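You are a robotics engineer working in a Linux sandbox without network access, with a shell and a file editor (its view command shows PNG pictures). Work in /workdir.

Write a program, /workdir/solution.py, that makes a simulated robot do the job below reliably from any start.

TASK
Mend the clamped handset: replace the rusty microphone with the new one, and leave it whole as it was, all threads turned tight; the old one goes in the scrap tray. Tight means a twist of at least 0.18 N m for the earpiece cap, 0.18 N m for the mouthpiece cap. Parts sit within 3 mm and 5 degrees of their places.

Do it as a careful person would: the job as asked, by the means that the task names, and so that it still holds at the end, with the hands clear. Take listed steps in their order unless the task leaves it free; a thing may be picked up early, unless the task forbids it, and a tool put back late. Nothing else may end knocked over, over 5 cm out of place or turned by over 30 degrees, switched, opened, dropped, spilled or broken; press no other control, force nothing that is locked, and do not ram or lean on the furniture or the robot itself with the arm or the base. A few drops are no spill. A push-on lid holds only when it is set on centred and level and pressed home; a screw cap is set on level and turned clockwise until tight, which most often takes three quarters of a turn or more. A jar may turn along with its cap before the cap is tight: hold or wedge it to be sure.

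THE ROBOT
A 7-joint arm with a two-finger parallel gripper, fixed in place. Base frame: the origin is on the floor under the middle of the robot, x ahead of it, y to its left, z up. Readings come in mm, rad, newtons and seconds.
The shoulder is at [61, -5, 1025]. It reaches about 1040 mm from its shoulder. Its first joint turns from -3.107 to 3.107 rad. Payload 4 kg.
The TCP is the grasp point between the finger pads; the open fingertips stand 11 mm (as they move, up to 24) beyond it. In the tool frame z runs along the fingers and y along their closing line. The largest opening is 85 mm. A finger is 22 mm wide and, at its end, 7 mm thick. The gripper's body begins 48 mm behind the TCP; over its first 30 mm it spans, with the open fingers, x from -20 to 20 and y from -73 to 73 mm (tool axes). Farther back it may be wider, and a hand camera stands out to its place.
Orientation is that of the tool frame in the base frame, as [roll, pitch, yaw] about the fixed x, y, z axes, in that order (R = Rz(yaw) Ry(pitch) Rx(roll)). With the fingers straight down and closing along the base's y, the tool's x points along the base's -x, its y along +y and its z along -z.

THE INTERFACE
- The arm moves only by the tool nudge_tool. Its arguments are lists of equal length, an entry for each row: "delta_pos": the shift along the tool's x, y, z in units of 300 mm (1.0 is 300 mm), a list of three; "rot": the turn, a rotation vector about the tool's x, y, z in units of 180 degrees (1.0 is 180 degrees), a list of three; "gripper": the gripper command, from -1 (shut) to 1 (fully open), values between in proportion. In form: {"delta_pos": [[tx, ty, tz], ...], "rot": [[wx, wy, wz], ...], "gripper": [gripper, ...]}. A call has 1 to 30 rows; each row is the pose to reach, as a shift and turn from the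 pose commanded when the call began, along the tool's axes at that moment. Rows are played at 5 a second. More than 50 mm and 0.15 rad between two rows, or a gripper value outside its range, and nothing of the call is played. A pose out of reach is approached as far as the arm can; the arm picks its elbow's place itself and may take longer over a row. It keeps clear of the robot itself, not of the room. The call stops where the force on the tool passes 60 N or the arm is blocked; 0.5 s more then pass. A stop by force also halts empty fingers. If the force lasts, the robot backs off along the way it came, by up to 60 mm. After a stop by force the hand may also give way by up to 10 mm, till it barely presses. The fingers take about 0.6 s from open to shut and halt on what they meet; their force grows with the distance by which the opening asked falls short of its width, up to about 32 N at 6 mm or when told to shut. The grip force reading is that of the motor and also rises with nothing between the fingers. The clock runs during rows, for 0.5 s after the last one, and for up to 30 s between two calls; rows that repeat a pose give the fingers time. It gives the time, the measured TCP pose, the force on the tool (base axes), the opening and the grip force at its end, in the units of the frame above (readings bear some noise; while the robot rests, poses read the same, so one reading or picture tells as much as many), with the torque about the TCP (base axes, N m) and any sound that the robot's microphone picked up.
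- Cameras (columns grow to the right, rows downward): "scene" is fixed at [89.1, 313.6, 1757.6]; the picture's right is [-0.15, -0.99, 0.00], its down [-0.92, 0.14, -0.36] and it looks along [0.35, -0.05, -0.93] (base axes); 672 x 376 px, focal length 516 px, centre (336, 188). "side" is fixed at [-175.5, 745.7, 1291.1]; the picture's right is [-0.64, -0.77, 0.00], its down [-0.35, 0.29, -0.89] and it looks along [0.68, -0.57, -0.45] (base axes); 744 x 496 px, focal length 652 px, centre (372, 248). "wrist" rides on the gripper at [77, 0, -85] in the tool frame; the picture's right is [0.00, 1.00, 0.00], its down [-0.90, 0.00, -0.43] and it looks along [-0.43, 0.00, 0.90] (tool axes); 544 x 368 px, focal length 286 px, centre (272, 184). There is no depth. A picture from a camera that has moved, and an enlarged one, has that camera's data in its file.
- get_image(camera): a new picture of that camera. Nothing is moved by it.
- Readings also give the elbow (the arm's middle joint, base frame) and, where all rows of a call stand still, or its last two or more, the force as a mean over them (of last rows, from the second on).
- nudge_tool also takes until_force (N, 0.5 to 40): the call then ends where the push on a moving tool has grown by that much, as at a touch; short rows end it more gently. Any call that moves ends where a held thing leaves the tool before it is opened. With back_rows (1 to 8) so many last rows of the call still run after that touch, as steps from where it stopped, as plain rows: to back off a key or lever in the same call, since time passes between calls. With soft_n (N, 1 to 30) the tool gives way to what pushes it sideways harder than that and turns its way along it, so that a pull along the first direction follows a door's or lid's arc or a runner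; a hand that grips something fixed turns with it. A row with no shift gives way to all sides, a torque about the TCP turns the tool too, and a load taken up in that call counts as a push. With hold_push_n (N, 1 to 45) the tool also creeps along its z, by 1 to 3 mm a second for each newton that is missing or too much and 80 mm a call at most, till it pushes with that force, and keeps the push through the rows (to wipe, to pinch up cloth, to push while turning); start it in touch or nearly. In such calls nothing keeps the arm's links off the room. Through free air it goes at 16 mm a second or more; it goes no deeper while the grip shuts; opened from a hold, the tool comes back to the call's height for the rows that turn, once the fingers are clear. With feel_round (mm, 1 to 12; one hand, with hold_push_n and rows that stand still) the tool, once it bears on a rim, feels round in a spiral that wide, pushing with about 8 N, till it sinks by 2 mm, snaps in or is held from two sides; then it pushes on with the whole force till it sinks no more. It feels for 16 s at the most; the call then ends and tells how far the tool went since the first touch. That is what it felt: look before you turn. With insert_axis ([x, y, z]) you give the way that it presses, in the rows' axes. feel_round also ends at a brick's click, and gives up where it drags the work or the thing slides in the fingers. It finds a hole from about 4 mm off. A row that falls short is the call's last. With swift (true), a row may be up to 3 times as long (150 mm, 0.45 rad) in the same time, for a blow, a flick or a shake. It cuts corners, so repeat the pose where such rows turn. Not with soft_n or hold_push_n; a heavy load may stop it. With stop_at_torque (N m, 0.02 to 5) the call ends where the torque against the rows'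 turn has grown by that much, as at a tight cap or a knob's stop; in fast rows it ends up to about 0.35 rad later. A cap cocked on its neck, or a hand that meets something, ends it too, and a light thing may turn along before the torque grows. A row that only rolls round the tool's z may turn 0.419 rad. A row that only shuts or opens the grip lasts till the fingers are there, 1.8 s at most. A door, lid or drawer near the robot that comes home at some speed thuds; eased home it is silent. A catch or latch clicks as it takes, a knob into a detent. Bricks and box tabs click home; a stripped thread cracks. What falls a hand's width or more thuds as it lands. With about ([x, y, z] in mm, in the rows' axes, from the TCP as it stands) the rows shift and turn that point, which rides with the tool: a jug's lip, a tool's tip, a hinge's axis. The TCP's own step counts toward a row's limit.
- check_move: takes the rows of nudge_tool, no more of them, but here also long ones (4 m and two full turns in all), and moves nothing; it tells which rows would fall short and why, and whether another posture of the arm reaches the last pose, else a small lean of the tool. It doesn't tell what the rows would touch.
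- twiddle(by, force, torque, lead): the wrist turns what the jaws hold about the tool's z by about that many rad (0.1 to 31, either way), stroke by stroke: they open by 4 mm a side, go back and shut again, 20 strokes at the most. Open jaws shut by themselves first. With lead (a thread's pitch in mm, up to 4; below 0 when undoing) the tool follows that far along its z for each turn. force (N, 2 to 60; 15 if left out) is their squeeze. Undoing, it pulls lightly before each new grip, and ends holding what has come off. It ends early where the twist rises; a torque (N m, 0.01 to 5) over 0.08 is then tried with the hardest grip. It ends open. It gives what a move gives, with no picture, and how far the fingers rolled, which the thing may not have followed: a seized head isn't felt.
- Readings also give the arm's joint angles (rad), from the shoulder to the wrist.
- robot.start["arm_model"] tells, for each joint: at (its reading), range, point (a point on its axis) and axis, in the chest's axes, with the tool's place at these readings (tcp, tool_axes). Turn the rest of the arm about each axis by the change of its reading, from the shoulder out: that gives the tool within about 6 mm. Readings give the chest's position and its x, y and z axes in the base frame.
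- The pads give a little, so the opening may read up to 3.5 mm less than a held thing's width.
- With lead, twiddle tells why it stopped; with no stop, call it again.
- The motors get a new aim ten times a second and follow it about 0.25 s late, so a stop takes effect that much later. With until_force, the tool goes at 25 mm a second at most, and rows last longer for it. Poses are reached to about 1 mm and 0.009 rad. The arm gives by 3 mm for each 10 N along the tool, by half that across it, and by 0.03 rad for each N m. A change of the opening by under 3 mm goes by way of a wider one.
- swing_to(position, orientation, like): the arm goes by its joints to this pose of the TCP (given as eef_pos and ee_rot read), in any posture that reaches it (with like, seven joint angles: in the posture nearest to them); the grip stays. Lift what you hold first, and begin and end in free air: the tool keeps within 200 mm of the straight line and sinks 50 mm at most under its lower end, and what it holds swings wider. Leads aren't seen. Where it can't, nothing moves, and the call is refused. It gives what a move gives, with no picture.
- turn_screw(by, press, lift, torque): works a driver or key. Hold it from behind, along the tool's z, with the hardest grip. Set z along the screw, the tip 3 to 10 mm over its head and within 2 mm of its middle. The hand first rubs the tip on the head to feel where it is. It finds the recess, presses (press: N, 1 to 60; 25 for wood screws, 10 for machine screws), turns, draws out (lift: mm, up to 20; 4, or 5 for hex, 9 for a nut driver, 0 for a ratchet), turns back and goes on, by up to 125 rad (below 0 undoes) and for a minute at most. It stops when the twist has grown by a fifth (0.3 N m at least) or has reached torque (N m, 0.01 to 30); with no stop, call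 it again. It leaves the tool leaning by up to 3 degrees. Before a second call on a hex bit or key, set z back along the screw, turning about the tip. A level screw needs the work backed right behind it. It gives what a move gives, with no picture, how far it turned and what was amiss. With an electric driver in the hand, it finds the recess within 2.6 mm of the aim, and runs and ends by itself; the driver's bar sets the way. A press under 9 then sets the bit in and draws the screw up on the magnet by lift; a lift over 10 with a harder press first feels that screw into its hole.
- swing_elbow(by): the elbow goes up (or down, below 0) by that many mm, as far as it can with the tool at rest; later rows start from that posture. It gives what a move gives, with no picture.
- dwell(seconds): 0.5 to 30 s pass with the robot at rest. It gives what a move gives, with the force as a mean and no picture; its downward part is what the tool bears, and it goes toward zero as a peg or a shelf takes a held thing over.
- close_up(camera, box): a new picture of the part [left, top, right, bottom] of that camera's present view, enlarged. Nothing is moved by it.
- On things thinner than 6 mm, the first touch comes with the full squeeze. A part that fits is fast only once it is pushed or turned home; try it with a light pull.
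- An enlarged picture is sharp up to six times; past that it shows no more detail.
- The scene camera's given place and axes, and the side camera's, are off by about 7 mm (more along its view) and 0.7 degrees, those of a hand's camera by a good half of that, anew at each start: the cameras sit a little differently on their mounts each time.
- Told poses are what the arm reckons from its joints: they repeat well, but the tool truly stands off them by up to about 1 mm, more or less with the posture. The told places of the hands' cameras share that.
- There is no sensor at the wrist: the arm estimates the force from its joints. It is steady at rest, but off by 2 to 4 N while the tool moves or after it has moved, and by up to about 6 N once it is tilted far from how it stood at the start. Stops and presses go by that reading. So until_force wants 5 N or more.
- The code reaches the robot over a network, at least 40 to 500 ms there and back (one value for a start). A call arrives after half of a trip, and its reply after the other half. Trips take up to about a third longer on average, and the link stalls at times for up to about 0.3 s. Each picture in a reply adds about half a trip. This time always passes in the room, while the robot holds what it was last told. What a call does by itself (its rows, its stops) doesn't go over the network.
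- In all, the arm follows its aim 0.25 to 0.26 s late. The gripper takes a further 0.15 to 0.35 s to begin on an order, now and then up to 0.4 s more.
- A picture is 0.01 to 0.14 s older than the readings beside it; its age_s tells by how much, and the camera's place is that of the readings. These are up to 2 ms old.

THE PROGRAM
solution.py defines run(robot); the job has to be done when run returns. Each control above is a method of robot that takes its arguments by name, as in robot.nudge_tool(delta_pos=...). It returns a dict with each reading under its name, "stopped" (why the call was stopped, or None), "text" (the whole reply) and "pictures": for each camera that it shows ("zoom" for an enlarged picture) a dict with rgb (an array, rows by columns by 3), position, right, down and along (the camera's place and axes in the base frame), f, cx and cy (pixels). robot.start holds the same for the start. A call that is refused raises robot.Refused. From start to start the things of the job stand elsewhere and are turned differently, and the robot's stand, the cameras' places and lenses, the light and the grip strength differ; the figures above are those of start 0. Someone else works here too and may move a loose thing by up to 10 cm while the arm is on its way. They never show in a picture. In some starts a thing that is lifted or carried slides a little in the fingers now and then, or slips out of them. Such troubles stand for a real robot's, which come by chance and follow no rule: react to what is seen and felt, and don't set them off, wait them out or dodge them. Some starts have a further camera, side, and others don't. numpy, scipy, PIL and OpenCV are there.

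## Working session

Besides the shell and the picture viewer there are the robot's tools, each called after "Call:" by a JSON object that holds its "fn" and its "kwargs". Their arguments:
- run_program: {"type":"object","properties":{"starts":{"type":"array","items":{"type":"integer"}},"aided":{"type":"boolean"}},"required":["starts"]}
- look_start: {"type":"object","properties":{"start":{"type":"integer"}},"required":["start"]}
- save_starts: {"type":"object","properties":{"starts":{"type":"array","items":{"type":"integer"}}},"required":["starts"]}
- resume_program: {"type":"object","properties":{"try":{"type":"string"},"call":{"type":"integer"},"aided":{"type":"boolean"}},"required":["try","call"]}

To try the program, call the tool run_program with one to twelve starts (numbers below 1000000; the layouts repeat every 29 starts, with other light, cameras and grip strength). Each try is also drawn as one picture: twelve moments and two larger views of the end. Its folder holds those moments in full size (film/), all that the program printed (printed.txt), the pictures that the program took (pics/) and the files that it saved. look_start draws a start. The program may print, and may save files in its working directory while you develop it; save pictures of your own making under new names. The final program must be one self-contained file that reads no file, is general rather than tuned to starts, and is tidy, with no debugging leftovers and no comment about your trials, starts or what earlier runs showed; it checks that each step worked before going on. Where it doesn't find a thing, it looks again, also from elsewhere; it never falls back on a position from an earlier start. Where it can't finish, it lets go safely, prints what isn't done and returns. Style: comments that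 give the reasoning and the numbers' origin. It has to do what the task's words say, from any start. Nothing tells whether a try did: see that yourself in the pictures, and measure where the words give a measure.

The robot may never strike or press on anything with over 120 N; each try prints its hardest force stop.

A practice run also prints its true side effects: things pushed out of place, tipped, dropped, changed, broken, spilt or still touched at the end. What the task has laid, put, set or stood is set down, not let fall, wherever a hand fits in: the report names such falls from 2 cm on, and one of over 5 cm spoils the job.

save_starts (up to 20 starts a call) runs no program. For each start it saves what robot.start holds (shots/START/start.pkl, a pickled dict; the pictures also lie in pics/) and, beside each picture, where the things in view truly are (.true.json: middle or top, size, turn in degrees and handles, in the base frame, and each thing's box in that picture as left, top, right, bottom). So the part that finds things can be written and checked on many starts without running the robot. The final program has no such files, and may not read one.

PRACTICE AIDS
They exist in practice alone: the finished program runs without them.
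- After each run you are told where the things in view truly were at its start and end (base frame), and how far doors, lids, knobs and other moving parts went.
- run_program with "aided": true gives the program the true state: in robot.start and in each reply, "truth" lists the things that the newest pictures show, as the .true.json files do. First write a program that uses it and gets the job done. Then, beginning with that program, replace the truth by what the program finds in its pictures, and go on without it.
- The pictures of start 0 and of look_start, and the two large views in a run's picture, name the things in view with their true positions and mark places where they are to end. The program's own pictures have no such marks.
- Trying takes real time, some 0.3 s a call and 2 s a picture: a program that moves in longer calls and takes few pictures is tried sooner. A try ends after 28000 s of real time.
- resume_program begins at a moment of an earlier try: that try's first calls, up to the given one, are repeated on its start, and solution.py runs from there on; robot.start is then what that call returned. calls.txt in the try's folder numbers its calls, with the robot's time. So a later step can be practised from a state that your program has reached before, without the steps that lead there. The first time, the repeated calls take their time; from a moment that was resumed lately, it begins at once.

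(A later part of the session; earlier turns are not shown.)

```bash
cd /workdir && cat src/a_head.py && cat src/b_vision.py
```

```text
"""Replace the rusty microphone of the clamped telephone handset.

The hand unscrews the mouthpiece cap and parks it on the table, sets the rusty
microphone down in the scrap tray, seats the new one holes up (as the leaflet
shows), screws the cap back on and tries both caps for tightness.

Both caps and the new microphone carry rings of sound holes. Fitting those rings
in an enlarged picture tells which part it is and gives its pose, on the table
or in the fingers, to a few tenths of a millimetre. Loose things are looked at
again right before they are used, since they may have been moved or have slid.

Lengths are in mm, angles in rad, forces in N, all in the base frame.
"""
from collections import namedtuple

import cv2
import numpy as np
from scipy.optimize import least_squares
from scipy.spatial import KDTree
from scipy.spatial.transform import Rotation

UP = np.array([0.0, 0.0, 1.0])


def hole_rings(*radii):
    """A middle hole and rings of 6, 12, 18 holes round it, in the part's top face."""
    holes = [(0.0, 0.0, 0.0)]
    for ring, radius in enumerate(radii, 1):
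        angles = np.arange(6 * ring) * np.pi / (3 * ring)
        holes += [(radius * np.cos(a), radius * np.sin(a), 0.0) for a in angles]
    return np.array(holes)


# Sizes as measured on the parts. `grip` is how far below the top face the fingertips go:
# they stay 5 mm above a cap's seam. A seated microphone stands 11 mm out of the neck, so the
# old one is taken 2 mm above the neck, and the new one is let go as the fingertips reach it.
Part = namedtuple("Part", "name diameter height grip holes hole_radius")
MOUTH_CAP = Part("mouthpiece cap", 52.0, 27.2, 22.0, hole_rings(6.1, 12.23, 16.15), 0.95)
EAR_CAP = Part("earpiece cap", 52.0, 24.2, 19.0, hole_rings(5.05), 1.0)
NEW_MIC = Part("new microphone", 36.0, 18.0, 11.0, hole_rings(5.43, 10.85), 1.15)
OLD_MIC = Part("rusty microphone", 36.0, 18.0, 9.0, None, None)

# The handset and its surroundings, likewise measured.
CAP_SPACING = 150.0          # between the axes of the two caps
CAP_TOP_OVER_TABLE = 77.2    # top of the tight mouthpiece cap
MIC_TOP_UNDER_CAP = 6.2      # top of a seated microphone, below that
THREAD_PITCH = 3.0
THREAD_LENGTH = 6.0          # two turns: a cap that is only set on stands so much higher
TRAY_FLOOR = 4.0             # over the table
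TRAY_RIM = 30.0
TRAY_SIZE = (120.0, 100.0)
BENCH_HEIGHT = 740.0         # a usual table, only to aim the first look; it is then measured

TRIES = 5


class Trouble(Exception):
    """A step cannot be finished; the text says why."""


def flat(vector):
    """The horizontal part of a point or vector."""
    return np.array([vector[0], vector[1], 0.0])


def heading(angle):
    return np.array([np.cos(angle), np.sin(angle), 0.0])


def bearing(vector):
    return np.arctan2(vector[1], vector[0])


def wrap(angle, period=2 * np.pi):
    return (angle + period / 2) % period - period / 2


def lean(normal):
    """The angle between a unit vector and straight up."""
    return np.arccos(np.clip(normal[2], -1.0, 1.0))


# ---------------------------------------------------------------------------- pictures

class View:
    """A picture with its pinhole camera."""

    def __init__(self, rgb, origin, axes, f, centre):
        self.rgb, self.origin, self.axes, self.f, self.centre = rgb, origin, axes, f, centre
        self.clear = np.ones(rgb.shape[:2], np.uint8)  # 0 where the robot's own hand is

    @classmethod
    def of(cls, picture):
        axes = np.column_stack([picture[key] for key in ("right", "down", "along")])
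        return cls(picture["rgb"], np.array(picture["position"], float),
                   Rotation.from_matrix(axes).as_matrix(), picture["f"],
                   np.array([picture["cx"], picture["cy"]], float))

    def remounted(self, error):
        """The view with its camera shifted by error[:3] and turned by error[3:] (own axes)."""
        return View(self.rgb, self.origin + self.axes @ error[:3],
                    self.axes @ Rotation.from_rotvec(error[3:]).as_matrix(), self.f, self.centre)

    def depth(self, points):
        return (points - self.origin) @ self.axes[:, 2]

    def pixel(self, points):
        local = (points - self.origin) @ self.axes
        return self.centre + self.f * local[..., :2] / np.maximum(local[..., 2:], 1e-3)

    def on_plane(self, pixels, z):
        """Where the pixels' rays meet the level plane at height z."""
        slopes = (np.asarray(pixels) - self.centre) / self.f
        rays = slopes @ self.axes[:, :2].T + self.axes[:, 2]
        return self.origin + rays * (z - self.origin[2]) / rays[..., 2:]


class Plan:
    """A view redrawn as seen from straight above; true to scale at the middle's height.

    Colour is kept as logarithms of ratios, which do not change with the amount of light.
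    """

    STEP = 2.0  # mm per cell

    def __init__(self, view, middle, reach):
        offsets = np.arange(-reach, reach + 1, self.STEP)
        x, y = np.meshgrid(offsets, offsets)
        self.points = np.dstack([x, y, np.zeros_like(x)]) + middle
        # Pixel centres lie at halves; a light blur takes out the grain.
        pixels = (view.pixel(self.points) - 0.5).clip(-9, 9999).astype(np.float32)
        self.seen = cv2.remap(view.clear, pixels, None, cv2.INTER_NEAREST) > 0
        logs = np.log(cv2.GaussianBlur(view.rgb.astype(np.float32), (0, 0), 0.8) + 4.0)
        bright, tint = logs.mean(2), logs[..., :2] - logs[..., 1:]
        # Table, leaflet and arm are grey: the brighter, paler pixels tell the camera's cast.
        pale = (bright >= np.median(bright)) & (np.abs(tint).max(2) < 0.25)
        tint -= np.median(tint[pale], axis=0) if pale.any() else 0.0
        layers = cv2.remap(np.dstack([bright, tint]), pixels, None, cv2.INTER_LINEAR,
                           borderMode=cv2.BORDER_REPLICATE)
        self.bright, self.red, self.yellow = cv2.split(layers)

    def distance_to(self, point):
        return np.linalg.norm((self.points - point)[..., :2], axis=2)

    def at(self, layer, points):
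        """The layer's values at points; zero outside the plan."""
        cells = np.rint((points - self.points[0, 0])[..., :2] / self.STEP).astype(int)
        inside = ((cells >= 0) & (cells < len(layer))).all(-1)
        cells = cells.clip(0, len(layer) - 1)
        return layer[cells[..., 1], cells[..., 0]] * inside

    def disc_mean(self, layer, radius):
        cells = int(radius / self.STEP)
        disc = cv2.getStructuringElement(cv2.MORPH_ELLIPSE, (2 * cells + 1,) * 2)
        return cv2.filter2D(layer.astype(np.float32), -1, disc / disc.sum())

    def peaks(self, score, least, apart, count):
        """Up to `count` best places with a score over `least`, `apart` mm from one another."""
        score = np.where(self.seen, score, -np.inf)
        found = []
        while len(found) < count and score.max() > least:
            found.append(self.points[np.unravel_index(score.argmax(), score.shape)])
            score[self.distance_to(found[-1]) < apart] = -np.inf
        return found

    # Measured colours, as (red, yellow): table (0, 0), handset (0.08, 0.34), board (0.21, 0.35),
    # rust (0.5, 0.2 to 0.5), tray (0.65 to 1.1, 0.05). The limits lie between them.
    def handset_colour(self):
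        return self.seen & (self.yellow > 0.2) & (self.red < 0.145)

    def tray_colour(self):
        return self.seen & (self.red > 0.5) & (self.yellow < 0.25 * self.red)

    def rust_colour(self):
        return self.seen & (self.red > 0.26) & (self.yellow > 0.3 * self.red)

    def bare_table(self):
        """Cells that are grey, about as bright as the table, and have no edge in them."""
        grey = self.seen & (self.disc_mean(np.hypot(self.red, self.yellow), 2) < 0.12)
        if not grey.any():
            return grey
        # A thing's outline changes the brightness by 5 % or more a mm, a shadow's by up to 3 %.
        slope = np.hypot(*np.gradient(self.bright, self.STEP))
        shade = self.bright - np.median(self.bright[grey])
        return grey & (slope < 0.04) & (shade > -0.6) & (shade < 0.45)

    def room(self, free):
        """For each cell, the distance to the nearest cell that is not free."""
        return cv2.distanceTransform(np.pad(free, 1).astype(np.uint8), cv2.DIST_L2,
                                     5)[1:-1, 1:-1] * self.STEP

    def fit_tray(self):
        """The tray's middle, the bearing of its long side and the share of it seen in red."""
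        evidence = np.where(self.tray_colour(), 1.0, -1.0 * self.seen).astype(np.float32)
        offsets = np.arange(-40, 41) * self.STEP  # covers half the tray's diagonal
        grid = np.dstack(np.meshgrid(offsets, offsets))
        best = None, 0.0, 0.0
        for angle in np.arange(0, np.pi, np.radians(5)):
            shape = ((np.abs(grid @ heading(angle)[:2]) < TRAY_SIZE[0] / 2)
                     & (np.abs(grid @ heading(angle + np.pi / 2)[:2]) < TRAY_SIZE[1] / 2))
            score = cv2.filter2D(evidence, -1, (shape / shape.sum()).astype(np.float32),
                                 borderType=cv2.BORDER_CONSTANT)
            if score.max() > best[2]:
                best = self.points[np.unravel_index(score.argmax(), score.shape)], angle, score.max()
        return best

    def cap_candidates(self):
        """Places where a disc nearly as wide as a cap has the handset's colour."""
        return self.peaks(self.disc_mean(self.handset_colour(), 24), 0.55, 45, 8)

    def rust_candidates(self):
        """Rust-coloured discs of a microphone's size: a whole one scores 0.68, a band 0.3."""
        rust = self.rust_colour()
        return self.peaks(self.disc_mean(rust, 18) - self.disc_mean(rust, 32), 0.33, 40, 3)

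    def mic_candidates(self):
        """Colourless discs of a microphone's size that are brighter than most of their rim."""
        spots = self.disc_mean(self.bright, 4)
        around = [np.roll(spots, np.rint(25 / self.STEP * heading(a)[:2]).astype(int), (1, 0))
                  for a in np.arange(12) * np.pi / 6]
        score = self.disc_mean(self.bright, 15) - np.sort(around, axis=0)[-3]
        grey = self.disc_mean(np.hypot(self.red, self.yellow), 15) < 0.12
        return self.peaks(np.where(grey, score, -1.0), 0.02, 30, 8)


# A part's pose: the middle of its top face, that face's normal, the turn of its hole
# pattern (known modulo 60 degrees), and the holes that were seen (index, pixel).
Sighting = namedtuple("Sighting", "top normal spin holes pixels", defaults=(UP, 0.0, (), ()))


def find_dots(rgb, radius):
    """Pixel positions of spots of about this radius that stand out from their ground.

    Holes are mostly dark, but they shine where they mirror a lamp, so any contrast counts.
    """
    soft = cv2.GaussianBlur(rgb, (0, 0), max(0.5, radius / 4))
    ground = cv2.medianBlur(soft, int(5 * radius + 2) | 1).astype(np.float32)
    contrast = np.sqrt(((soft - ground) ** 2).mean(2)) / (ground.mean(2) + 5)
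    smooth = cv2.GaussianBlur(contrast, (0, 0), 0.6 * radius)
    around = cv2.getStructuringElement(cv2.MORPH_ELLIPSE, (int(2.4 * radius + 1) | 1,) * 2)
    tops = (smooth == cv2.dilate(smooth, around)) & (smooth > 0.055)  # grain gives 0.01 to 0.03
    half = int(1.2 * radius + 1)
    rows, columns = np.mgrid[-half:half + 1, -half:half + 1]
    window = np.hypot(rows, columns) <= half + 0.5
    dots = []
    for row, column in np.argwhere(tops[half:-half, half:-half]) + half:
        patch = contrast[row + rows, column + columns]
        weight = (patch - 0.6 * smooth[row, column]).clip(0) * window + 1e-9
        dots.append([column + 0.5 + np.average(columns, weights=weight),
                     row + 0.5 + np.average(rows, weights=weight)])
    return np.reshape(dots, (-1, 2))


def match_holes(dots, holes):
    """The best match of a hole pattern among dots (both in mm): hole and dot indices.

    Each fitting pair of dots is tried as two opposite holes of the inner ring, so missing
    and stray dots do no harm. The best trials are then stretched, as a lean would show.
    """
    slack = 1.2  # under a third of the holes' spacing
    tree, across = KDTree(dots), 2 * holes[1, 0]
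    ends = (dots @ [1, 1j])[tree.query_pairs(1.35 * across, output_type="ndarray")]
    ends = ends[np.abs(ends[:, 0] - ends[:, 1]) > 0.65 * across]
    trials = (ends[:, :1] + ends[:, 1:]) / 2 + np.diff(ends) / across * (holes @ [1, 1j, 0])
    trials = np.stack([trials.real, trials.imag], axis=-1)
    votes = (slack - tree.query(trials)[0]).clip(0).sum(1)
    model = holes + UP  # (x, y, 1), for an affine map
    best, best_vote = (np.array([], int),) * 2, 0.0
    for trial in trials[np.argsort(-votes)[:12]]:
        for _ in range(4):
            gaps, partners = tree.query(trial)
            found = np.flatnonzero(gaps < slack)
            mapping = np.linalg.lstsq(model[found], dots[partners[found]], rcond=None)[0]
            trial = model @ mapping
        vote = (slack - gaps[found]).sum()
        if vote > best_vote and np.linalg.det(mapping[:2]) > 0.4:  # not mirrored or collapsed
            best, best_vote = (found, partners[found]), vote
    return best


def place_holes(holes, top, spin, tilt_x=0.0, tilt_y=0.0):
    turn = Rotation.from_rotvec([tilt_x, tilt_y, 0.0]) * Rotation.from_rotvec(spin * UP)
    return holes @ turn.as_matrix().T + top


def read_holes(view, part, guess):
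    """Find the part's hole pattern near `guess`; a Sighting, or None.

    The pattern's size gives the height and its shape the lean. The earpiece's seven holes
    are too close together to show a lean, so that cap is taken to be level.
    """
    mm_per_pixel = view.depth(guess) / view.f
    pixels = find_dots(view.rgb, part.hole_radius / mm_per_pixel)
    dots = view.on_plane(pixels, guess[2])[:, :2]
    holes, partners = match_holes(dots, part.holes)
    enough = max(6, 0.7 * len(part.holes))  # a finger or glare may hide some
    if len(holes) < enough:
        return None

    def misfit(x):
        placed = place_holes(part.holes[holes], x[:3], *x[3:])
        return ((view.pixel(placed) - pixels[partners]) * mm_per_pixel).ravel()

    # Start level, and at the distance that the pattern's size tells: a flat pattern has a
    # second, steeply tilted pose that looks much the same and must not be strayed into.
    turn, middle = np.polyfit(part.holes[holes] @ [1, 1j, 0], dots[partners] @ [1, 1j], 1)
    top = view.origin + ([middle.real, middle.imag, guess[2]] - view.origin) / abs(turn)
    fit = least_squares(misfit, [*top, np.angle(turn)] + ([] if part is EAR_CAP else [0.0, 0.0]),
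                        loss="soft_l1", f_scale=0.1, x_scale="jac")
    top, angles = fit.x[:3], fit.x[3:]
    true = np.linalg.norm(fit.fun.reshape(-1, 2), axis=1) < 0.4  # holes fit to about 0.1 mm

    # The smaller patterns look like the mouthpiece's inner rings: no further ring may follow.
    further = MOUTH_CAP.holes[len(part.holes):] * part.holes[1, 0] / MOUTH_CAP.holes[1, 0]
    gaps = KDTree(pixels).query(view.pixel(place_holes(further, top, *angles)))[0] * mm_per_pixel
    # The rusty microphone has the new one's holes, but is 1.5 times as red as green.
    (left, upper), (right, lower) = pixels[partners].min(0), pixels[partners].max(0)
    red, green, _ = view.rgb[int(upper):int(lower) + 1, int(left):int(right) + 1].mean((0, 1))
    if true.sum() < enough or (gaps < 0.5).sum() > 4 or (part is NEW_MIC and red > 1.2 * green):
        return None
    return Sighting(top, place_holes(UP, 0.0, *angles), angles[0], holes[true],
                    pixels[partners[true]])


def fit_mount(looks):
    """The hand camera's mounting error and the cap's top, from (view, sighting) pairs.

    The cap stands still, so the error is what makes it appear in one place in all views.
    """
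    first = looks[0][1]

    def misfit(x):
        gaps = [x[:3] / 4.0 * 0.3, x[3:6] / 0.007 * 0.3]  # weak pull: 4 mm, 0.4 degrees as told
        for view, seen in looks:
            view = view.remounted(x[:6])
            spin = x[9] + np.pi / 3 * np.rint((seen.spin - first.spin) / (np.pi / 3))
            placed = place_holes(MOUTH_CAP.holes[seen.holes], x[6:9], spin)
            gaps.append((view.pixel(placed) - seen.pixels).ravel() * view.depth(x[6:9]) / view.f)
        return np.concatenate(gaps)

    fit = least_squares(misfit, [0, 0, 0, 0, 0, 0, *first.top, first.spin], x_scale="jac")
    return fit.x[:6], fit.x[6:9], np.sqrt(np.mean(fit.fun[6:] ** 2))
```

```bash
cd /workdir && cat src/c_hand.py && cat src/z_dev.py && cat tools/build.sh
```

```text
# ---------------------------------------------------------------------------- the hand

class Slipped(Trouble):
    """The held part has left the fingers."""


def upright(yaw):
    """Fingers straight down, the hand camera on the side that `yaw` points to."""
    return Rotation.from_euler("xyz", [np.pi, 0.0, yaw])


def fingertip_reach(opening):
    """How far the fingertips stand beyond the TCP: they swing forward as they close."""
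    return np.interp(opening, [0, 36, 52, 85], [24, 23, 21, 11])


class Hand:
    """Moves in base-frame terms. nudge_tool works from the last commanded pose, kept here."""

    ROW_SHIFT, ROW_TURN, ROWS = 40.0, 0.14, 30  # within nudge_tool's limits
    TOUCH = 6.0  # the force reading drifts by up to 4 N in motion

    def __init__(self, robot):
        self.robot = robot
        self.load = None
        self.adopt(robot.start)
        self.opening = self.width
        model = robot.start["arm_model"]
        base, shoulder, _, elbow, _, wrist, _ = np.array(model["point"])
        self.shoulder = robot.start["chest position"] + flat(base) + shoulder[2] * UP
        self.hand_length = np.linalg.norm(model["tcp"] - wrist)
        # 9 mm short of the stretched arm, which leaves room for small corrections.
        self.arm_length = np.linalg.norm(elbow - shoulder) + np.linalg.norm(wrist - elbow) - 9.0

    def adopt(self, reply):
        """Take the measured pose as the commanded one, after moves that the robot chose."""
        self.reply = reply
        self.aim, self.aim_turn = self.tcp, self.turn

    @property
    def tcp(self):
        return np.array(self.reply["eef_pos"], float)

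    @property
    def turn(self):
        return Rotation.from_euler("xyz", self.reply["ee_rot"])

    @property
    def yaw(self):
        return bearing(self.aim_turn.apply([1.0, 0.0, 0.0]))

    @property
    def width(self):
        return self.reply["gripper_width"]

    def spans(self, part):
        return abs(self.width - part.diameter) < 4.0  # the pads give by up to 3.5 mm

    def follow(self, poses, **options):
        """Play (position, orientation) rows; True if the robot ended them early."""
        for first in range(0, len(poses), self.ROWS):
            rows = poses[first:first + self.ROWS]
            back = self.aim_turn.inv()
            self.reply = self.robot.nudge_tool(
                delta_pos=[(back.apply(p - self.aim) / 300.0).tolist() for p, _ in rows],
                rot=[((back * turn).as_rotvec() / np.pi).tolist() for _, turn in rows],
                gripper=[float(np.clip(self.opening / 42.5 - 1, -1, 1))] * len(rows), **options)
            self.aim, self.aim_turn = rows[-1]
            ended = bool(self.reply["stopped"]) or "out of reach" in self.reply["text"]
            if ended:
                self.adopt(self.reply)
            if self.load and not self.spans(self.load):
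                part, self.load = self.load, None
                raise Slipped(f"the {part.name} slipped out of the fingers")
            if ended:
                return True
        return False

    def line(self, position, turn=None, step=ROW_SHIFT, start=None):
        """Rows along a straight line, turning the short way."""
        origin, origin_turn = start or (self.aim, self.aim_turn)
        spin = np.zeros(3) if turn is None else (turn * origin_turn.inv()).as_rotvec()
        count = int(max(np.linalg.norm(position - origin) / step,
                        np.linalg.norm(spin) / self.ROW_TURN)) + 1
        return [(origin + (position - origin) * share,
                 Rotation.from_rotvec(spin * share) * origin_turn)
                for share in np.arange(1, count + 1) / count]

    def through_air(self, poses):
        """Play rows that should meet nothing; the last is repeated so that the arm is still."""
        if self.follow(poses + poses[-1:]):
            raise Trouble("the arm was stopped on its way: "
                          + (self.reply["stopped"] or "out of reach"))

    def move(self, position, turn=None, step=ROW_SHIFT):
        self.through_air(self.line(position, turn, step))

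    def settle(self, position, turn=None, step=ROW_SHIFT):
        """Move, then trim away most of the 1 mm by which the arm may miss."""
        self.move(position, turn, step)
        for _ in range(3):
            miss = position - self.tcp
            if np.linalg.norm(miss[:2]) < 0.5 and abs(miss[2]) < 0.6:
                break
            self.move(self.aim + 0.7 * miss)

    def stance(self, position, yaw):
        """Upright, or leaning outward as little as it takes to reach a far place."""
        outward = heading(bearing(position - self.shoulder))
        for tilt in np.arange(0.0, 0.6, 0.01):
            wrist = position + self.hand_length * (np.cos(tilt) * UP - np.sin(tilt) * outward)
            if np.linalg.norm(wrist - self.shoulder) < self.arm_length:
                break
        return Rotation.from_rotvec(tilt * np.cross(outward, UP)) * upright(yaw)

    @property
    def twist(self):
        """How far the camera is turned from pointing away from the robot.

        The last joint is then at its middle; with the elbow's help it reaches somewhat past
        half a turn to either side, and its reading tells which side this is.
        """
        joint = self.reply["joint angles"][6]
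        return joint + wrap(self.yaw - bearing(self.aim) - joint)

    def easy_yaw(self, position):
        """The yaw at a place that needs the least turning of the wrist."""
        return bearing(position) + np.clip(self.twist, -2.9, 2.9)

    def roll_to(self, position, yaw):
        """The turn about the vertical that ends at `yaw` and keeps the last joint in range."""
        goals = wrap(yaw - bearing(position)) + 2 * np.pi * np.array([0, -1, 1])
        goals = goals[np.abs(goals) < np.pi + 0.1]
        goal = goals[np.abs(goals - self.twist).argmin()]
        return goal - self.twist + wrap(bearing(position) - bearing(self.aim))

    def travel(self, position, yaw, clear):
        """Go to a place: up to height `clear`, across while turning, then down."""
        roll, start_yaw = self.roll_to(position, yaw), self.yaw
        lifted = flat(self.aim) + max(clear, self.aim[2]) * UP
        over = flat(position) + max(clear, position[2]) * UP
        poses = self.line(lifted, self.stance(lifted, start_yaw))
        legs = int(abs(roll) / 1.5) + 1  # in legs, since a long turn is not the short way
        for share in np.arange(1, legs + 1) / legs:
            point = lifted + (over - lifted) * share
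            poses += self.line(point, self.stance(point, start_yaw + roll * share), start=poses[-1])
        if over[2] > position[2]:
            poses += self.line(position, self.stance(position, yaw), start=poses[-1])
        self.through_air(poses)

    def guarded(self, position, step=2.5):
        """Move until something resists; True if it did. Short rows keep the touch light."""
        for _ in range(4):
            before = self.tcp
            if not self.follow(self.line(position, step=step), until_force=self.TOUCH):
                return np.linalg.norm(self.tcp - position) > 2.0  # held back, if only lightly
            if np.linalg.norm(self.tcp - before) < 1.0:
                break  # stopped twice at one place: a real touch, not the reading's drift
        return True

    def open(self, opening):
        self.load, self.opening = None, min(opening, 85.0)
        self.follow([(self.aim, self.aim_turn)] * 3)

    def grasp(self, part):
        """Shut the fingers; True if they halt at the part's width."""
        self.open(0.0)
        self.load = part if self.spans(part) else None
        return self.load is not None

    def twiddle(self, **arguments):
        """Turn a cap stroke by stroke; returns the robot's reason for ending, if any."""
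        self.load = None
        self.adopt(self.robot.twiddle(**arguments))
        self.opening = 0.0 if self.reply["grasp_force"] > 5 else self.width
        return self.reply["stopped"] or ""


class Eyes:
    """The cameras. The hand camera's views are corrected for its mounting error."""

    def __init__(self, robot, hand):
        self.robot, self.hand = robot, hand
        self.mount_error = np.zeros(6)
        self.first = {name: View.of(picture) for name, picture in robot.start["pictures"].items()}
        self.fixed = [name for name in ("scene", "side") if name in self.first]
        wrist, back = self.first["wrist"], hand.turn.inv()
        self.wrist_offset = back.apply(wrist.origin - hand.tcp)
        self.wrist_axes = back.as_matrix() @ wrist.axes

    def look(self, camera):
        view = View.of(self.robot.get_image(camera=camera)["pictures"][camera])
        if camera != "wrist":
            return view
        view = view.remounted(self.mount_error)
        # Blank the fingers and their links (tool axes, from the gripper's given sizes).
        pad = self.hand.width / 2
        outline = [(x, side * y, z) for side in (-1, 1) for x, y, z in
                   [(14, pad + 12, 26), (22, pad + 35, -20), (22, 80, -48), (-60, 80, -20)]]
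        if self.hand.load:
            outline += [(pad + 5, side * pad, 42) for side in (-1, 1)]
        pixels = view.pixel(self.hand.turn.apply(outline) + self.hand.tcp).astype(np.int32)
        cv2.fillConvexPoly(view.clear, cv2.convexHull(pixels), 0)
        return view

    def enlarge(self, camera, point, span):
        """An enlarged view of `span` mm round a point, or None if that is out of the picture."""
        whole = self.first[camera]
        if camera == "wrist":
            whole = View(whole.rgb, self.hand.tcp + self.hand.turn.apply(self.wrist_offset),
                         self.hand.turn.as_matrix() @ self.wrist_axes, whole.f, whole.centre)
        size, middle = np.array(whole.rgb.shape[1::-1]), whole.pixel(point)
        if whole.depth(point) < 30 or (middle < 0).any() or (middle > size).any():
            return None
        # No finer than six times, past which a picture shows nothing more.
        half = np.clip(span / 2 * whole.f / whole.depth(point), size[1] / 12, size[1] / 2)
        middle = middle.clip(half, size - half)
        box = [int(edge) for edge in (*(middle - half), *(middle + half))]
        view = View.of(self.robot.close_up(camera=camera, box=box)["pictures"]["zoom"])
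        return view.remounted(self.mount_error) if camera == "wrist" else view

    def read(self, part, guess, camera="wrist", margin=12.0):
        """The part's pose by its holes, if it is within about `margin` mm of the guess."""
        if camera != "wrist":
            margin = max(margin, 30.0)  # the fixed cameras are far off and less well known
        view = self.enlarge(camera, guess, part.diameter + 2 * margin)
        return view and read_holes(view, part, guess)


# ---- development logging only
np.set_printoptions(precision=2, suppress=True, linewidth=200)
_run = run
class _Log:
    def __init__(s, robot):
        s.r = robot; s.start = robot.start; s.Refused = robot.Refused; s.n = 0; s.last = {}
    def __getattr__(s, name):
        def call(**kw):
            r = getattr(s.r, name)(**kw); s.n += 1
            if 'eef_pos' in r:
                extra = {k: v for k, v in r.items() if k in ('fingers rolled', 'strokes') or 'sound' in k or 'reach' in k or 'heard' in k}
                opt = {k: v for k, v in kw.items() if k not in ('delta_pos', 'rot', 'gripper')}
                print(f"   #{s.n} {name[:5]} t{r['time']} p{r['eef_pos']} y{r['ee_rot'][2]} w{r['gripper_width']} g{r['grasp_force']} Fz{r['force'][2]} Tz{r['torque'][2]} j7 {r['joint angles'][6]}", opt or '', (r['stopped'] or '')[:90], extra or '')
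                known = ('time','eef_pos','ee_rot','force','mean force','torque','gripper_width','grasp_force','joint','elbow','chest','stopped','fingers','strokes')
                for l in r['text'].splitlines():
                    if not l.startswith(known): print('      TEXT', l[:200])
            else:
                print(f"   #{s.n} {name} {kw}")
            for t in r.get('truth') or []:
                if 'centre' in t and ('micro' in t['name'] or 'piece' in t['name'] or 'tray' in t['name']):
                    v = (t['centre'], t.get('yaw'), t.get('tilt'))
                    if s.last.get(t['name']) != v:
                        s.last[t['name']] = v; print('      TRUE', t['name'], *v)
            return r
        return call
_read = Eyes.read
def _logged_read(self, part, guess, *a, **k):
    s = _read(self, part, guess, *a, **k)
    print('      read', part.name, guess, '->', s and (s.top, np.degrees(s.normal[:2]), round(float(np.degrees(wrap(s.spin, np.pi/3))), 1), len(s.holes)))
    return s
Eyes.read = _logged_read
def run(robot):
    import traceback
    log = _Log(robot)
    try:
        _run(log)
    except Exception:
        print('CRASH', traceback.format_exc()[-900:])
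        log.dwell(seconds=2); log.get_image(camera='wrist'); log.get_image(camera='scene')

#!/bin/bash
cd /workdir
cat src/a_head.py src/b_vision.py src/c_hand.py src/d_job.py > solution.py
[ "$1" = final ] || cat src/z_dev.py $2 >> solution.py
python3 -c "import ast;ast.parse(open('solution.py').read())"
```

```bash
cd /workdir && cat src/d_job.py
```

```text
# ---------------------------------------------------------------------------- the bench

class Bench:
    """Finds out, and keeps up to date, where things are."""

    def __init__(self, hand, eyes):
        self.hand, self.eyes = hand, eyes
        self.table = BENCH_HEIGHT
        self.mouth = self.ear = None  # the tops of the tight caps
        self.tray = self.tray_yaw = None  # the middle of its floor, the bearing of its long side
        self.plan = self.free = None  # a grid round the handset, and where its table is bare
        self.places = {}  # where each part's top was last known to be

    @property
    def seat(self):
        """The top of a seated microphone."""
        return self.mouth - MIC_TOP_UNDER_CAP * UP

    def on_table(self, place, height=0.0):
        return flat(place) + (self.table + height) * UP

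    # ---- getting about

    def go(self, place, yaw=None, height=None):
        """Bring the hand over a place, by default at the height for carrying.

        There a held part, which reaches up to 35 mm below the TCP, clears the caps by 15 mm.
        The empty hand makes long turns 50 mm higher, where its camera swings clear of the
        leaflet, which leans back.
        """
        hand = self.hand
        yaw = hand.easy_yaw(place) if yaw is None else yaw
        carrying = self.table + CAP_TOP_OVER_TABLE + 50.0
        wide = not hand.load and abs(hand.roll_to(place, yaw)) > 0.7
        hand.travel(flat(place) + (height or carrying) * UP, yaw, carrying + 50.0 * wide)

    def side_yaw(self, place):
        """Camera to one side as seen from the robot, whichever side is the shorter turn."""
        return min((bearing(place) + side * np.pi / 2 for side in (-1, 1)),
                   key=lambda yaw: abs(self.hand.roll_to(place, yaw)))

    def overlook(self, place):
        """Go 340 mm over the table, well above the leaflet, to look down on a place.

        With the camera pointing away from the robot, the fingers hide only what is nearer
        to the robot, and the picture's long side runs along the table.
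        """
        self.go(place, bearing(place), self.table + 340.0)

    def lookouts(self, near):
        """Views in which to search for something, from the cheapest to the most roundabout."""
        for camera in ["wrist"] + self.eyes.fixed:
            yield camera, self.eyes.look(camera)
        for sideways, outward in ((0.0, 0.0), (0.0, -130.0), (0.4, -40.0), (-0.4, -40.0),
                                  (0.0, 130.0), (0.8, 0.0), (-0.8, 0.0)):
            distance = np.clip(np.linalg.norm(near[:2]) + outward, 330.0, 760.0)
            self.overlook(distance * heading(bearing(near) + sideways))
            for camera in ("wrist", "scene"):  # the arm now hides another part of the scene
                yield camera, self.eyes.look(camera)

    def measure(self, part, guess):
        """Read a part's holes from close by. Glare can hide them, so if need be turn a little."""
        hand = self.hand
        seen = self.eyes.read(part, guess)
        if not seen:
            hand.move(hand.aim, Rotation.from_rotvec(-np.copysign(0.5, hand.twist) * UP)
                      * hand.aim_turn)
            seen = self.eyes.read(part, guess)
        return seen

    # ---- the handset

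    def find_mouthpiece(self):
        """The mouthpiece cap is the disc of the handset's colour that has 37 holes."""
        scene = self.eyes.first["scene"]
        middle = scene.on_plane(scene.centre, BENCH_HEIGHT + CAP_TOP_OVER_TABLE)
        for camera, view in self.lookouts(middle):
            for guess in Plan(view, middle, 600).cap_candidates():
                seen = self.eyes.read(MOUTH_CAP, guess, camera, margin=30.0)
                # The leaflet's drawings of it are smaller, so seem far away, and are aslant.
                if not seen or abs(seen.top[2] - guess[2]) > 80 or lean(seen.normal) > 0.4:
                    continue
                self.go(seen.top, self.side_yaw(seen.top), seen.top[2] + 150.0)
                seen = self.eyes.read(MOUTH_CAP, seen.top, margin=45.0)
                if seen:
                    return seen.top
                break  # the hand has moved, so this view's other guesses are out of date
        raise Trouble("the handset was not found")

    def measure_mouthpiece(self, top):
        """Find the cap exactly, and with it the table's height and the hand camera's error.

        Opposite sides tell the camera's sideways error, two leans its error along the
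        fingers, and two distances its error in aim.
        """
        hand, yaw, looks = self.hand, self.side_yaw(top), []
        self.table = top[2] - CAP_TOP_OVER_TABLE
        for side, distance, tilt in ((0, 110, 0.0), (0, 55, 0.3), (0, 55, -0.3), (0, 55, 0.0),
                                     (np.pi, 55, 0.0), (np.pi, 110, 0.0)):
            if abs(wrap(yaw + side - hand.yaw)) > 1.0:
                self.go(top, yaw + side)
            turn = (hand.stance(top + distance * UP, yaw + side)
                    * Rotation.from_rotvec([0.0, tilt, 0.0]))
            hand.move(top - turn.apply([0.0, 0.0, distance]), turn)
            view = self.eyes.enlarge("wrist", top, 76)
            seen = view and read_holes(view, MOUTH_CAP, top)
            if seen:
                looks.append((view, seen))
        if len(looks) < 5:
            raise Trouble("the mouthpiece cap was not seen well enough")
        error, self.mouth, misfit = fit_mount(looks)
        if misfit > 0.6:  # it is about 0.1 mm
            raise Trouble("the views of the mouthpiece cap do not agree")
        self.eyes.mount_error = error
        self.table = self.mouth[2] - CAP_TOP_OVER_TABLE
        self.places = {MOUTH_CAP.name: self.mouth, OLD_MIC.name: self.seat}

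    def find_earpiece(self):
        """It is where the handset's colour fills a disc at the right distance."""
        level = self.mouth - (MOUTH_CAP.height - EAR_CAP.height) * UP
        ring = level + CAP_SPACING * np.array([heading(a) for a in np.radians(range(0, 360, 2))])
        for camera, view in self.lookouts(self.mouth):
            plan = Plan(view, level, 220)
            guess = ring[plan.at(plan.disc_mean(plan.handset_colour(), 28), ring).argmax()]
            if self.eyes.read(EAR_CAP, guess, camera):
                self.ear = self.places[EAR_CAP.name] = guess
                return
        raise Trouble("the earpiece cap was not found")

    # ---- loose things

    def see_tray(self, view, near, reach):
        """Update the tray's place from a view; returns the share of it that was seen."""
        middle, yaw, share = Plan(view, self.on_table(near, TRAY_RIM), reach).fit_tray()
        if share > 0.2:
            self.tray, self.tray_yaw = self.on_table(middle, TRAY_FLOOR), yaw
        return share

    def find_tray(self):
        for _, view in self.lookouts(self.mouth):
            if self.see_tray(view, self.mouth, 500) > 0.7:
                return
        raise Trouble("the scrap tray was not found")

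    def beyond_tray(self, points):
        """How far points lie outside the tray's walls; below zero inside."""
        axes = np.column_stack([heading(self.tray_yaw), heading(self.tray_yaw + np.pi / 2)])
        return (np.abs((points - self.tray) @ axes) - np.array(TRAY_SIZE) / 2).max(-1)

    def see_rust(self, view, near, reach):
        """The rusty microphone has no clear holes: it is told by its colour, taken to lie flat."""
        for spot in Plan(view, near - OLD_MIC.height / 2 * UP, reach).rust_candidates():
            if np.linalg.norm(view.pixel(spot) - view.pixel(self.seat)) < (
                    12 * view.f / view.depth(self.seat)):
                return Sighting(self.seat)
            height = self.table + OLD_MIC.height + TRAY_FLOOR * (self.beyond_tray(spot) < 0)
            middle = view.on_plane(view.pixel(spot), height - OLD_MIC.height / 2)
            return Sighting(flat(middle) + height * UP)
        return None

    def search(self, part):
        """Search the table round the place where a part was last; note its rough place."""
        near = self.on_table(self.places.get(part.name, self.mouth), part.height)
        for camera, view in self.lookouts(near):
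            if part is OLD_MIC:
                sightings = [self.see_rust(view, near, 250)]
            else:
                plan = Plan(view, near, 450)
                guesses = plan.mic_candidates() if part is NEW_MIC else plan.cap_candidates()
                sightings = (self.eyes.read(part, guess, camera) for guess in guesses)
            for seen in sightings:
                # It may lie on the handset; a drawing on the leaflet is steeper or seems far.
                if seen and -40 < seen.top[2] - near[2] < 90 and lean(seen.normal) < 0.6:
                    self.places[part.name] = seen.top
                    return
        raise Trouble(f"the {part.name} was not found")

    def locate(self, part):
        """Go over a part and measure it from there, searching if it is not where it was."""
        for _ in range(TRIES):
            place = self.places[part.name]
            # The leaflet stands on the far side: keep the camera away from there.
            self.go(place, self.side_yaw(place) if abs(self.hand.twist) < 1.0 else None)
            if part is OLD_MIC:
                seen = self.see_rust(self.eyes.look("wrist"), place, 70)
            else:
                seen = self.measure(part, place)
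            if not seen:
                self.search(part)
                continue
            self.places[part.name] = seen.top
            if np.linalg.norm((seen.top - place)[:2]) < 20:
                return seen
        raise Trouble(f"the {part.name} could not be measured")

    # ---- free room

    def survey(self):
        """Enter what the hand camera sees into the map of the bare table."""
        self.plan = Plan(self.eyes.look("wrist"), self.on_table(self.mouth), 400)
        self.free = np.where(self.plan.seen, self.plan.bare_table(),
                             False if self.free is None else self.free)

    def room_by_layout(self, points):
        """Distance from points to the handset and to the tray's walls."""
        axis = flat(self.ear - self.mouth) / CAP_SPACING
        offsets = (points - self.mouth) * (1, 1, 0)
        beside = offsets - (offsets @ axis).clip(0, CAP_SPACING)[..., None] * axis
        return np.minimum(np.linalg.norm(beside, axis=-1) - MOUTH_CAP.diameter / 2,
                          np.abs(self.beyond_tray(points)))

    def parking_spot(self):
        """A bare place for the cap: roomy, near the mouthpiece and rather toward the robot."""
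        plan = self.plan
        # The fingers will need room round the new microphone, too.
        room = plan.room(self.free & (plan.distance_to(self.places[NEW_MIC.name]) > 45))
        # Only bare patches that reach the handset's board are surely this table.
        patches = cv2.connectedComponents((room > 6).astype(np.uint8))[1]
        by_board = (plan.distance_to((self.mouth + self.ear) / 2) < 75) & (patches > 0)
        room *= np.isin(patches, patches[by_board])
        outward = (plan.points - self.mouth) @ heading(bearing(self.mouth))
        score = np.minimum(room, 75) - 0.08 * plan.distance_to(self.mouth) - 0.1 * outward.clip(0)
        # The opened fingers need 42 mm; closer than 330 mm the arm would be cramped.
        score[(room < 42) | (plan.distance_to(np.zeros(3)) < 330)] = -np.inf
        if not np.isfinite(score.max()):
            raise Trouble("there is no room to put the cap down")
        return plan.points[np.unravel_index(score.argmax(), score.shape)]

    def roomy_yaw(self, part, place, failed=()):
        """The hand's turn that leaves the fingers most room beside a part on the table."""
        hand, plan = self.hand, self.plan
        own = plan.distance_to(place) < part.diameter / 2 + 14  # with its side and its shadow
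        room = plan.room(self.free | own)
        reach = np.arange(part.diameter / 2 + 12, part.diameter / 2 + 40, 4.0)  # finger's bulk

        def merit(yaw):
            closing = hand.stance(place + 40 * UP, yaw).apply([0.0, 1.0, 0.0])
            fingers = place + np.concatenate([reach, -reach])[:, None] * closing
            return (min(plan.at(room, fingers).min(), 25.0)
                    + min(self.room_by_layout(fingers).min(), 25.0)
                    - 8 * max(0.0, np.cos(yaw - bearing(place)))  # camera toward the leaflet
                    - 150 * abs(closing[2])  # a leaning hand must still close level
                    - 2 * abs(hand.roll_to(place, yaw))
                    - 30 * sum(abs(wrap(yaw - other, np.pi)) < 0.4 for other in failed))

        return max(hand.easy_yaw(place) + np.radians(np.arange(0, 360, 10)), key=merit)


# ---------------------------------------------------------------------------- the job

class Job:
    TIGHT = 0.35  # N m: about twice the 0.18 asked, and half of what the fingers can apply

    def __init__(self, robot):
        self.hand = Hand(robot)
        self.eyes = Eyes(robot, self.hand)
        self.bench = Bench(self.hand, self.eyes)
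        self.hold = None  # the held part's top and normal, in the tool's axes

    # ---- picking up and setting down

    def over_neck(self, top):
        return np.linalg.norm((top - self.bench.mouth)[:2]) < 6

    def grip(self, part, seen, yaw):
        """Lower the open fingers round a part and shut them; True if they hold it."""
        hand = self.hand
        reach = fingertip_reach(part.diameter)
        hand.opening = part.diameter + 22
        # From here the fingertips are 10 mm over the part, and all of it is in view.
        self.bench.go(seen.top, yaw, seen.top[2] + reach + 10)
        if part is not OLD_MIC:
            again = self.bench.measure(part, seen.top)
            if not again or np.linalg.norm(again.top - seen.top) > 6:
                return False
            seen = again
        point = seen.top - part.grip * UP - hand.aim_turn.apply([0.0, 0.0, reach])
        if not hand.guarded(point + 2 * UP, step=4.0):
            hand.settle(point)
        elif hand.tcp[2] < point[2] + part.grip - 5:
            hand.move(hand.aim + 2 * UP)  # a finger is on something, but deep enough to hold
        else:
            return False
        if not hand.grasp(part):
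            hand.open(part.diameter + 22)
            return False
        back = hand.turn.inv()
        self.hold = back.apply(seen.top - hand.tcp) * (1, 0, 1), back.apply(seen.normal)
        return True

    def pick_up(self, part, seen, yaw):
        """Grip a part and lift it, unscrewing it if it is the cap on its neck; True if held."""
        hand = self.hand
        if not self.grip(part, seen, yaw):
            return False
        if self.over_neck(seen.top):
            if part is MOUTH_CAP:
                # Two turns and some to spare; it ends by itself once the cap is off.
                hand.twiddle(by=-20.0, lead=-THREAD_PITCH, force=20.0)
                if not hand.grasp(part):
                    hand.open(85.0)
                    return False
            if hand.guarded(hand.aim + 16 * UP, step=4.0):  # it is still caught
                self.let_go()
                return False
        return True

    def held_top(self):
        """Look where the held part is, as it may have slid; its top in the base frame."""
        hand = self.hand
        top = hand.tcp + hand.turn.apply(self.hold[0])
        seen = hand.load is not OLD_MIC and self.eyes.read(hand.load, top)
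        if not seen:
            return top
        self.hold = hand.turn.inv().apply(seen.top - hand.tcp), hand.turn.inv().apply(seen.normal)
        return seen.top

    def lower(self, top, start):
        """Level the held part `start` mm above the place for its top, then lower it to a touch.

        Returns how much higher than that place it has stopped.
        """
        hand, miss = self.hand, np.zeros(3)
        self.held_top()
        for _ in range(4):
            levelling = Rotation.align_vectors([UP], [hand.aim_turn.apply(self.hold[1])])[0]
            turn = levelling * hand.aim_turn
            goal = top + start * UP - turn.apply(self.hold[0])
            hand.move(goal + miss, turn, step=25.0)
            error = top + start * UP - self.held_top()
            miss += 0.7 * (goal - hand.tcp)
            # The seat leaves 1.5 mm of play; elsewhere a few millimetres do not matter.
            if (np.linalg.norm(error[:2]) < (0.6 if self.over_neck(top) else 3.0)
                    and lean(hand.turn.apply(self.hold[1])) < 0.02):
                break
        hand.guarded(hand.aim - (start + 7) * UP)
        return (self.held_top() - top)[2]

    def let_go(self):
        """Open a little, so as to sweep nothing aside, and rise clear."""
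        hand, part = self.hand, self.hand.load
        self.bench.places[part.name] = hand.tcp + hand.turn.apply(self.hold[0])
        hand.open(part.diameter + 14)
        hand.move(hand.aim + (part.grip + 12) * UP, step=15.0)

    def bring(self, part, is_there, put_there, yaw_on_neck=None):
        """Look at a part, carry it to its place and look again, until it is seen to be there."""
        hand, bench, failed = self.hand, self.bench, []
        for _ in range(2 * TRIES):
            try:
                if not hand.load:
                    seen = bench.locate(part)
                    if is_there(seen):
                        return seen
                    if self.over_neck(seen.top):
                        yaw = bench.side_yaw(seen.top) if yaw_on_neck is None else yaw_on_neck
                    else:
                        bench.survey()
                        yaw = bench.roomy_yaw(part, seen.top, failed)
                    if not self.pick_up(part, seen, yaw):
                        failed.append(yaw)
                        continue
                put_there()
            except Slipped as slip:
                print(f"{slip}; looking for it")
                bench.places[part.name] = bench.on_table(hand.tcp, part.height)
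                bench.go(hand.tcp)
                hand.open(85.0)
        raise Trouble(f"the {part.name} could not be brought to its place")

    def put_on_table(self):
        """Set the held part down on a bare spot, if that is still bare on arrival."""
        bench, part = self.bench, self.hand.load
        spot = bench.parking_spot()
        bench.go(spot, bench.roomy_yaw(part, spot))
        bench.survey()
        if bench.plan.at(bench.plan.room(bench.free), spot) > part.diameter / 2 + 10:
            if self.lower(spot + part.height * UP, TRAY_RIM + 3) < 6:
                self.let_go()
            else:  # it has met something that the map does not show
                bench.free &= bench.plan.distance_to(spot) > part.diameter / 2

    def put_in_tray(self):
        """Set the held part down in the tray, once that is seen where it was expected."""
        hand, bench = self.hand, self.bench
        expected = bench.tray
        # The camera, not the hand, goes over the tray; the fingers open along its long side.
        yaw = hand.yaw + wrap(bench.tray_yaw + np.pi / 2 - hand.yaw, np.pi)
        bench.go(expected - 40 * heading(yaw), yaw)
        share = bench.see_tray(self.eyes.look("wrist"), expected, 220)
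        if share < 0.2:
            bench.find_tray()
        elif share > 0.5 and np.linalg.norm(bench.tray - expected) < 20:
            bench.go(bench.tray, yaw)
            # The rim is 26 mm over the floor; a slide in the fingers explains up to 10 mm.
            if self.lower(bench.tray + OLD_MIC.height * UP, TRAY_RIM) < 15:
                self.let_go()

    def put_on_neck(self, top, start):
        """Lower the held part onto the handset; let go if it comes within 3 mm of its height."""
        self.bench.go(top)
        if self.lower(top, start) < 3:
            self.let_go()

    def tighten(self, cap):
        """Turn a cap until a fresh grip meets the full twist at once; its pose afterwards."""
        hand, bench = self.hand, self.bench
        for _ in range(TRIES):
            seen = bench.locate(cap)
            if not self.grip(cap, seen, bench.side_yaw(seen.top)):
                continue
            # A little over the thread's two turns; a cap that is tight gives by under 0.3 rad.
            why = hand.twiddle(by=16.0, lead=THREAD_PITCH, force=15.0, torque=self.TIGHT)
            firm = "torque asked for" in why and hand.reply["fingers rolled"] < 0.5
            hand.open(cap.diameter + 14)
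            if firm:
                return bench.locate(cap)
        raise Trouble(f"the {cap.name} does not get tight")

    # ---- the steps

    def look_round(self):
        hand, bench = self.hand, self.bench
        hand.opening = 85.0
        bench.measure_mouthpiece(bench.find_mouthpiece())
        bench.overlook(bench.mouth)
        bench.survey()
        bench.find_earpiece()
        # Nearer to the robot, to see the table's front as well.
        bench.overlook((bench.mouth + bench.ear) / 2 - 90 * heading(bearing(bench.mouth)))
        bench.survey()
        bench.find_tray()
        bench.search(NEW_MIC)

    def remove_cap(self):
        bench = self.bench

        def parked(seen):
            """Flat on the table, and not so near the new microphone as to hinder the fingers."""
            return (abs(seen.top[2] - bench.table - MOUTH_CAP.height) < 2.5
                    and np.linalg.norm(seen.top - bench.places[NEW_MIC.name]) > 65)

        bench.parking_spot()  # there must be room before the cap comes off
        self.bring(MOUTH_CAP, parked, self.put_on_table)

    def scrap_old_mic(self):
        bench = self.bench

        def in_tray(seen):
            bench.see_tray(self.eyes.look("wrist"), bench.tray, 220)
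            return bench.beyond_tray(seen.top) < -OLD_MIC.diameter / 4

        # Take it at the yaw that suits the tray, which spares a turn with it in the fingers.
        outward = bearing(bench.tray)
        yaw = outward + wrap(bench.tray_yaw + np.pi / 2 - outward, np.pi)
        self.bring(OLD_MIC, in_tray, self.put_in_tray, yaw)

    def seat_new_mic(self):
        seat = self.bench.seat
        # It goes 7 mm deep into the neck, so 11 mm up it is still 4 mm clear.
        self.bring(NEW_MIC, lambda seen: sits_at(seen, seat, 2.2, 1.5),
                   lambda: self.put_on_neck(seat, 11.0))

    def replace_cap(self):
        bench = self.bench
        rest = bench.mouth + THREAD_LENGTH * UP
        for _ in range(3):
            # Its rim must pass the microphone's top, 15 mm above where the rim comes to rest.
            self.bring(MOUTH_CAP, lambda seen: sits_at(seen, rest, 2.2, 1.2),
                       lambda: self.put_on_neck(rest, 20.0))
            if sits_at(self.tighten(MOUTH_CAP), bench.mouth, 2.0, 1.0):
                return
            # Tight but not down: it has caught askew, so it comes off and is set on afresh.
            seen = bench.locate(MOUTH_CAP)
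            self.pick_up(MOUTH_CAP, seen, bench.side_yaw(seen.top))
        raise Trouble("the mouthpiece cap does not go down on its thread")

    def check_earpiece(self):
        self.tighten(EAR_CAP)

    def withdraw(self):
        """Set down whatever is still held, and take the hand clear."""
        for _ in range(TRIES):
            if self.hand.load:
                self.put_on_table()
        self.bench.go(self.hand.tcp, height=self.bench.table + 230.0)


def sits_at(seen, top, sideways, upward):
    """Whether a part is level (to 2 degrees) with its top within these distances of a place."""
    error = seen.top - top
    return (np.linalg.norm(error[:2]) < sideways and abs(error[2]) < upward
            and lean(seen.normal) < 0.035)


def run(robot):
    job = Job(robot)
    steps = [("find the parts", job.look_round),
             ("take off the mouthpiece cap", job.remove_cap),
             ("put the rusty microphone in the scrap tray", job.scrap_old_mic),
             ("seat the new microphone", job.seat_new_mic),
             ("screw the mouthpiece cap on tight", job.replace_cap),
             ("make sure that the earpiece cap is tight", job.check_earpiece)]
    try:
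        while steps:
            steps[0][1]()
            print("Done:", steps.pop(0)[0])
    except (Trouble, robot.Refused) as trouble:
        print(f"Stopped: {trouble}. Not done:", "; ".join(name for name, _ in steps))
    try:
        job.withdraw()
    except (Trouble, robot.Refused) as trouble:
        print(f"The hand could not withdraw: {trouble}")
```

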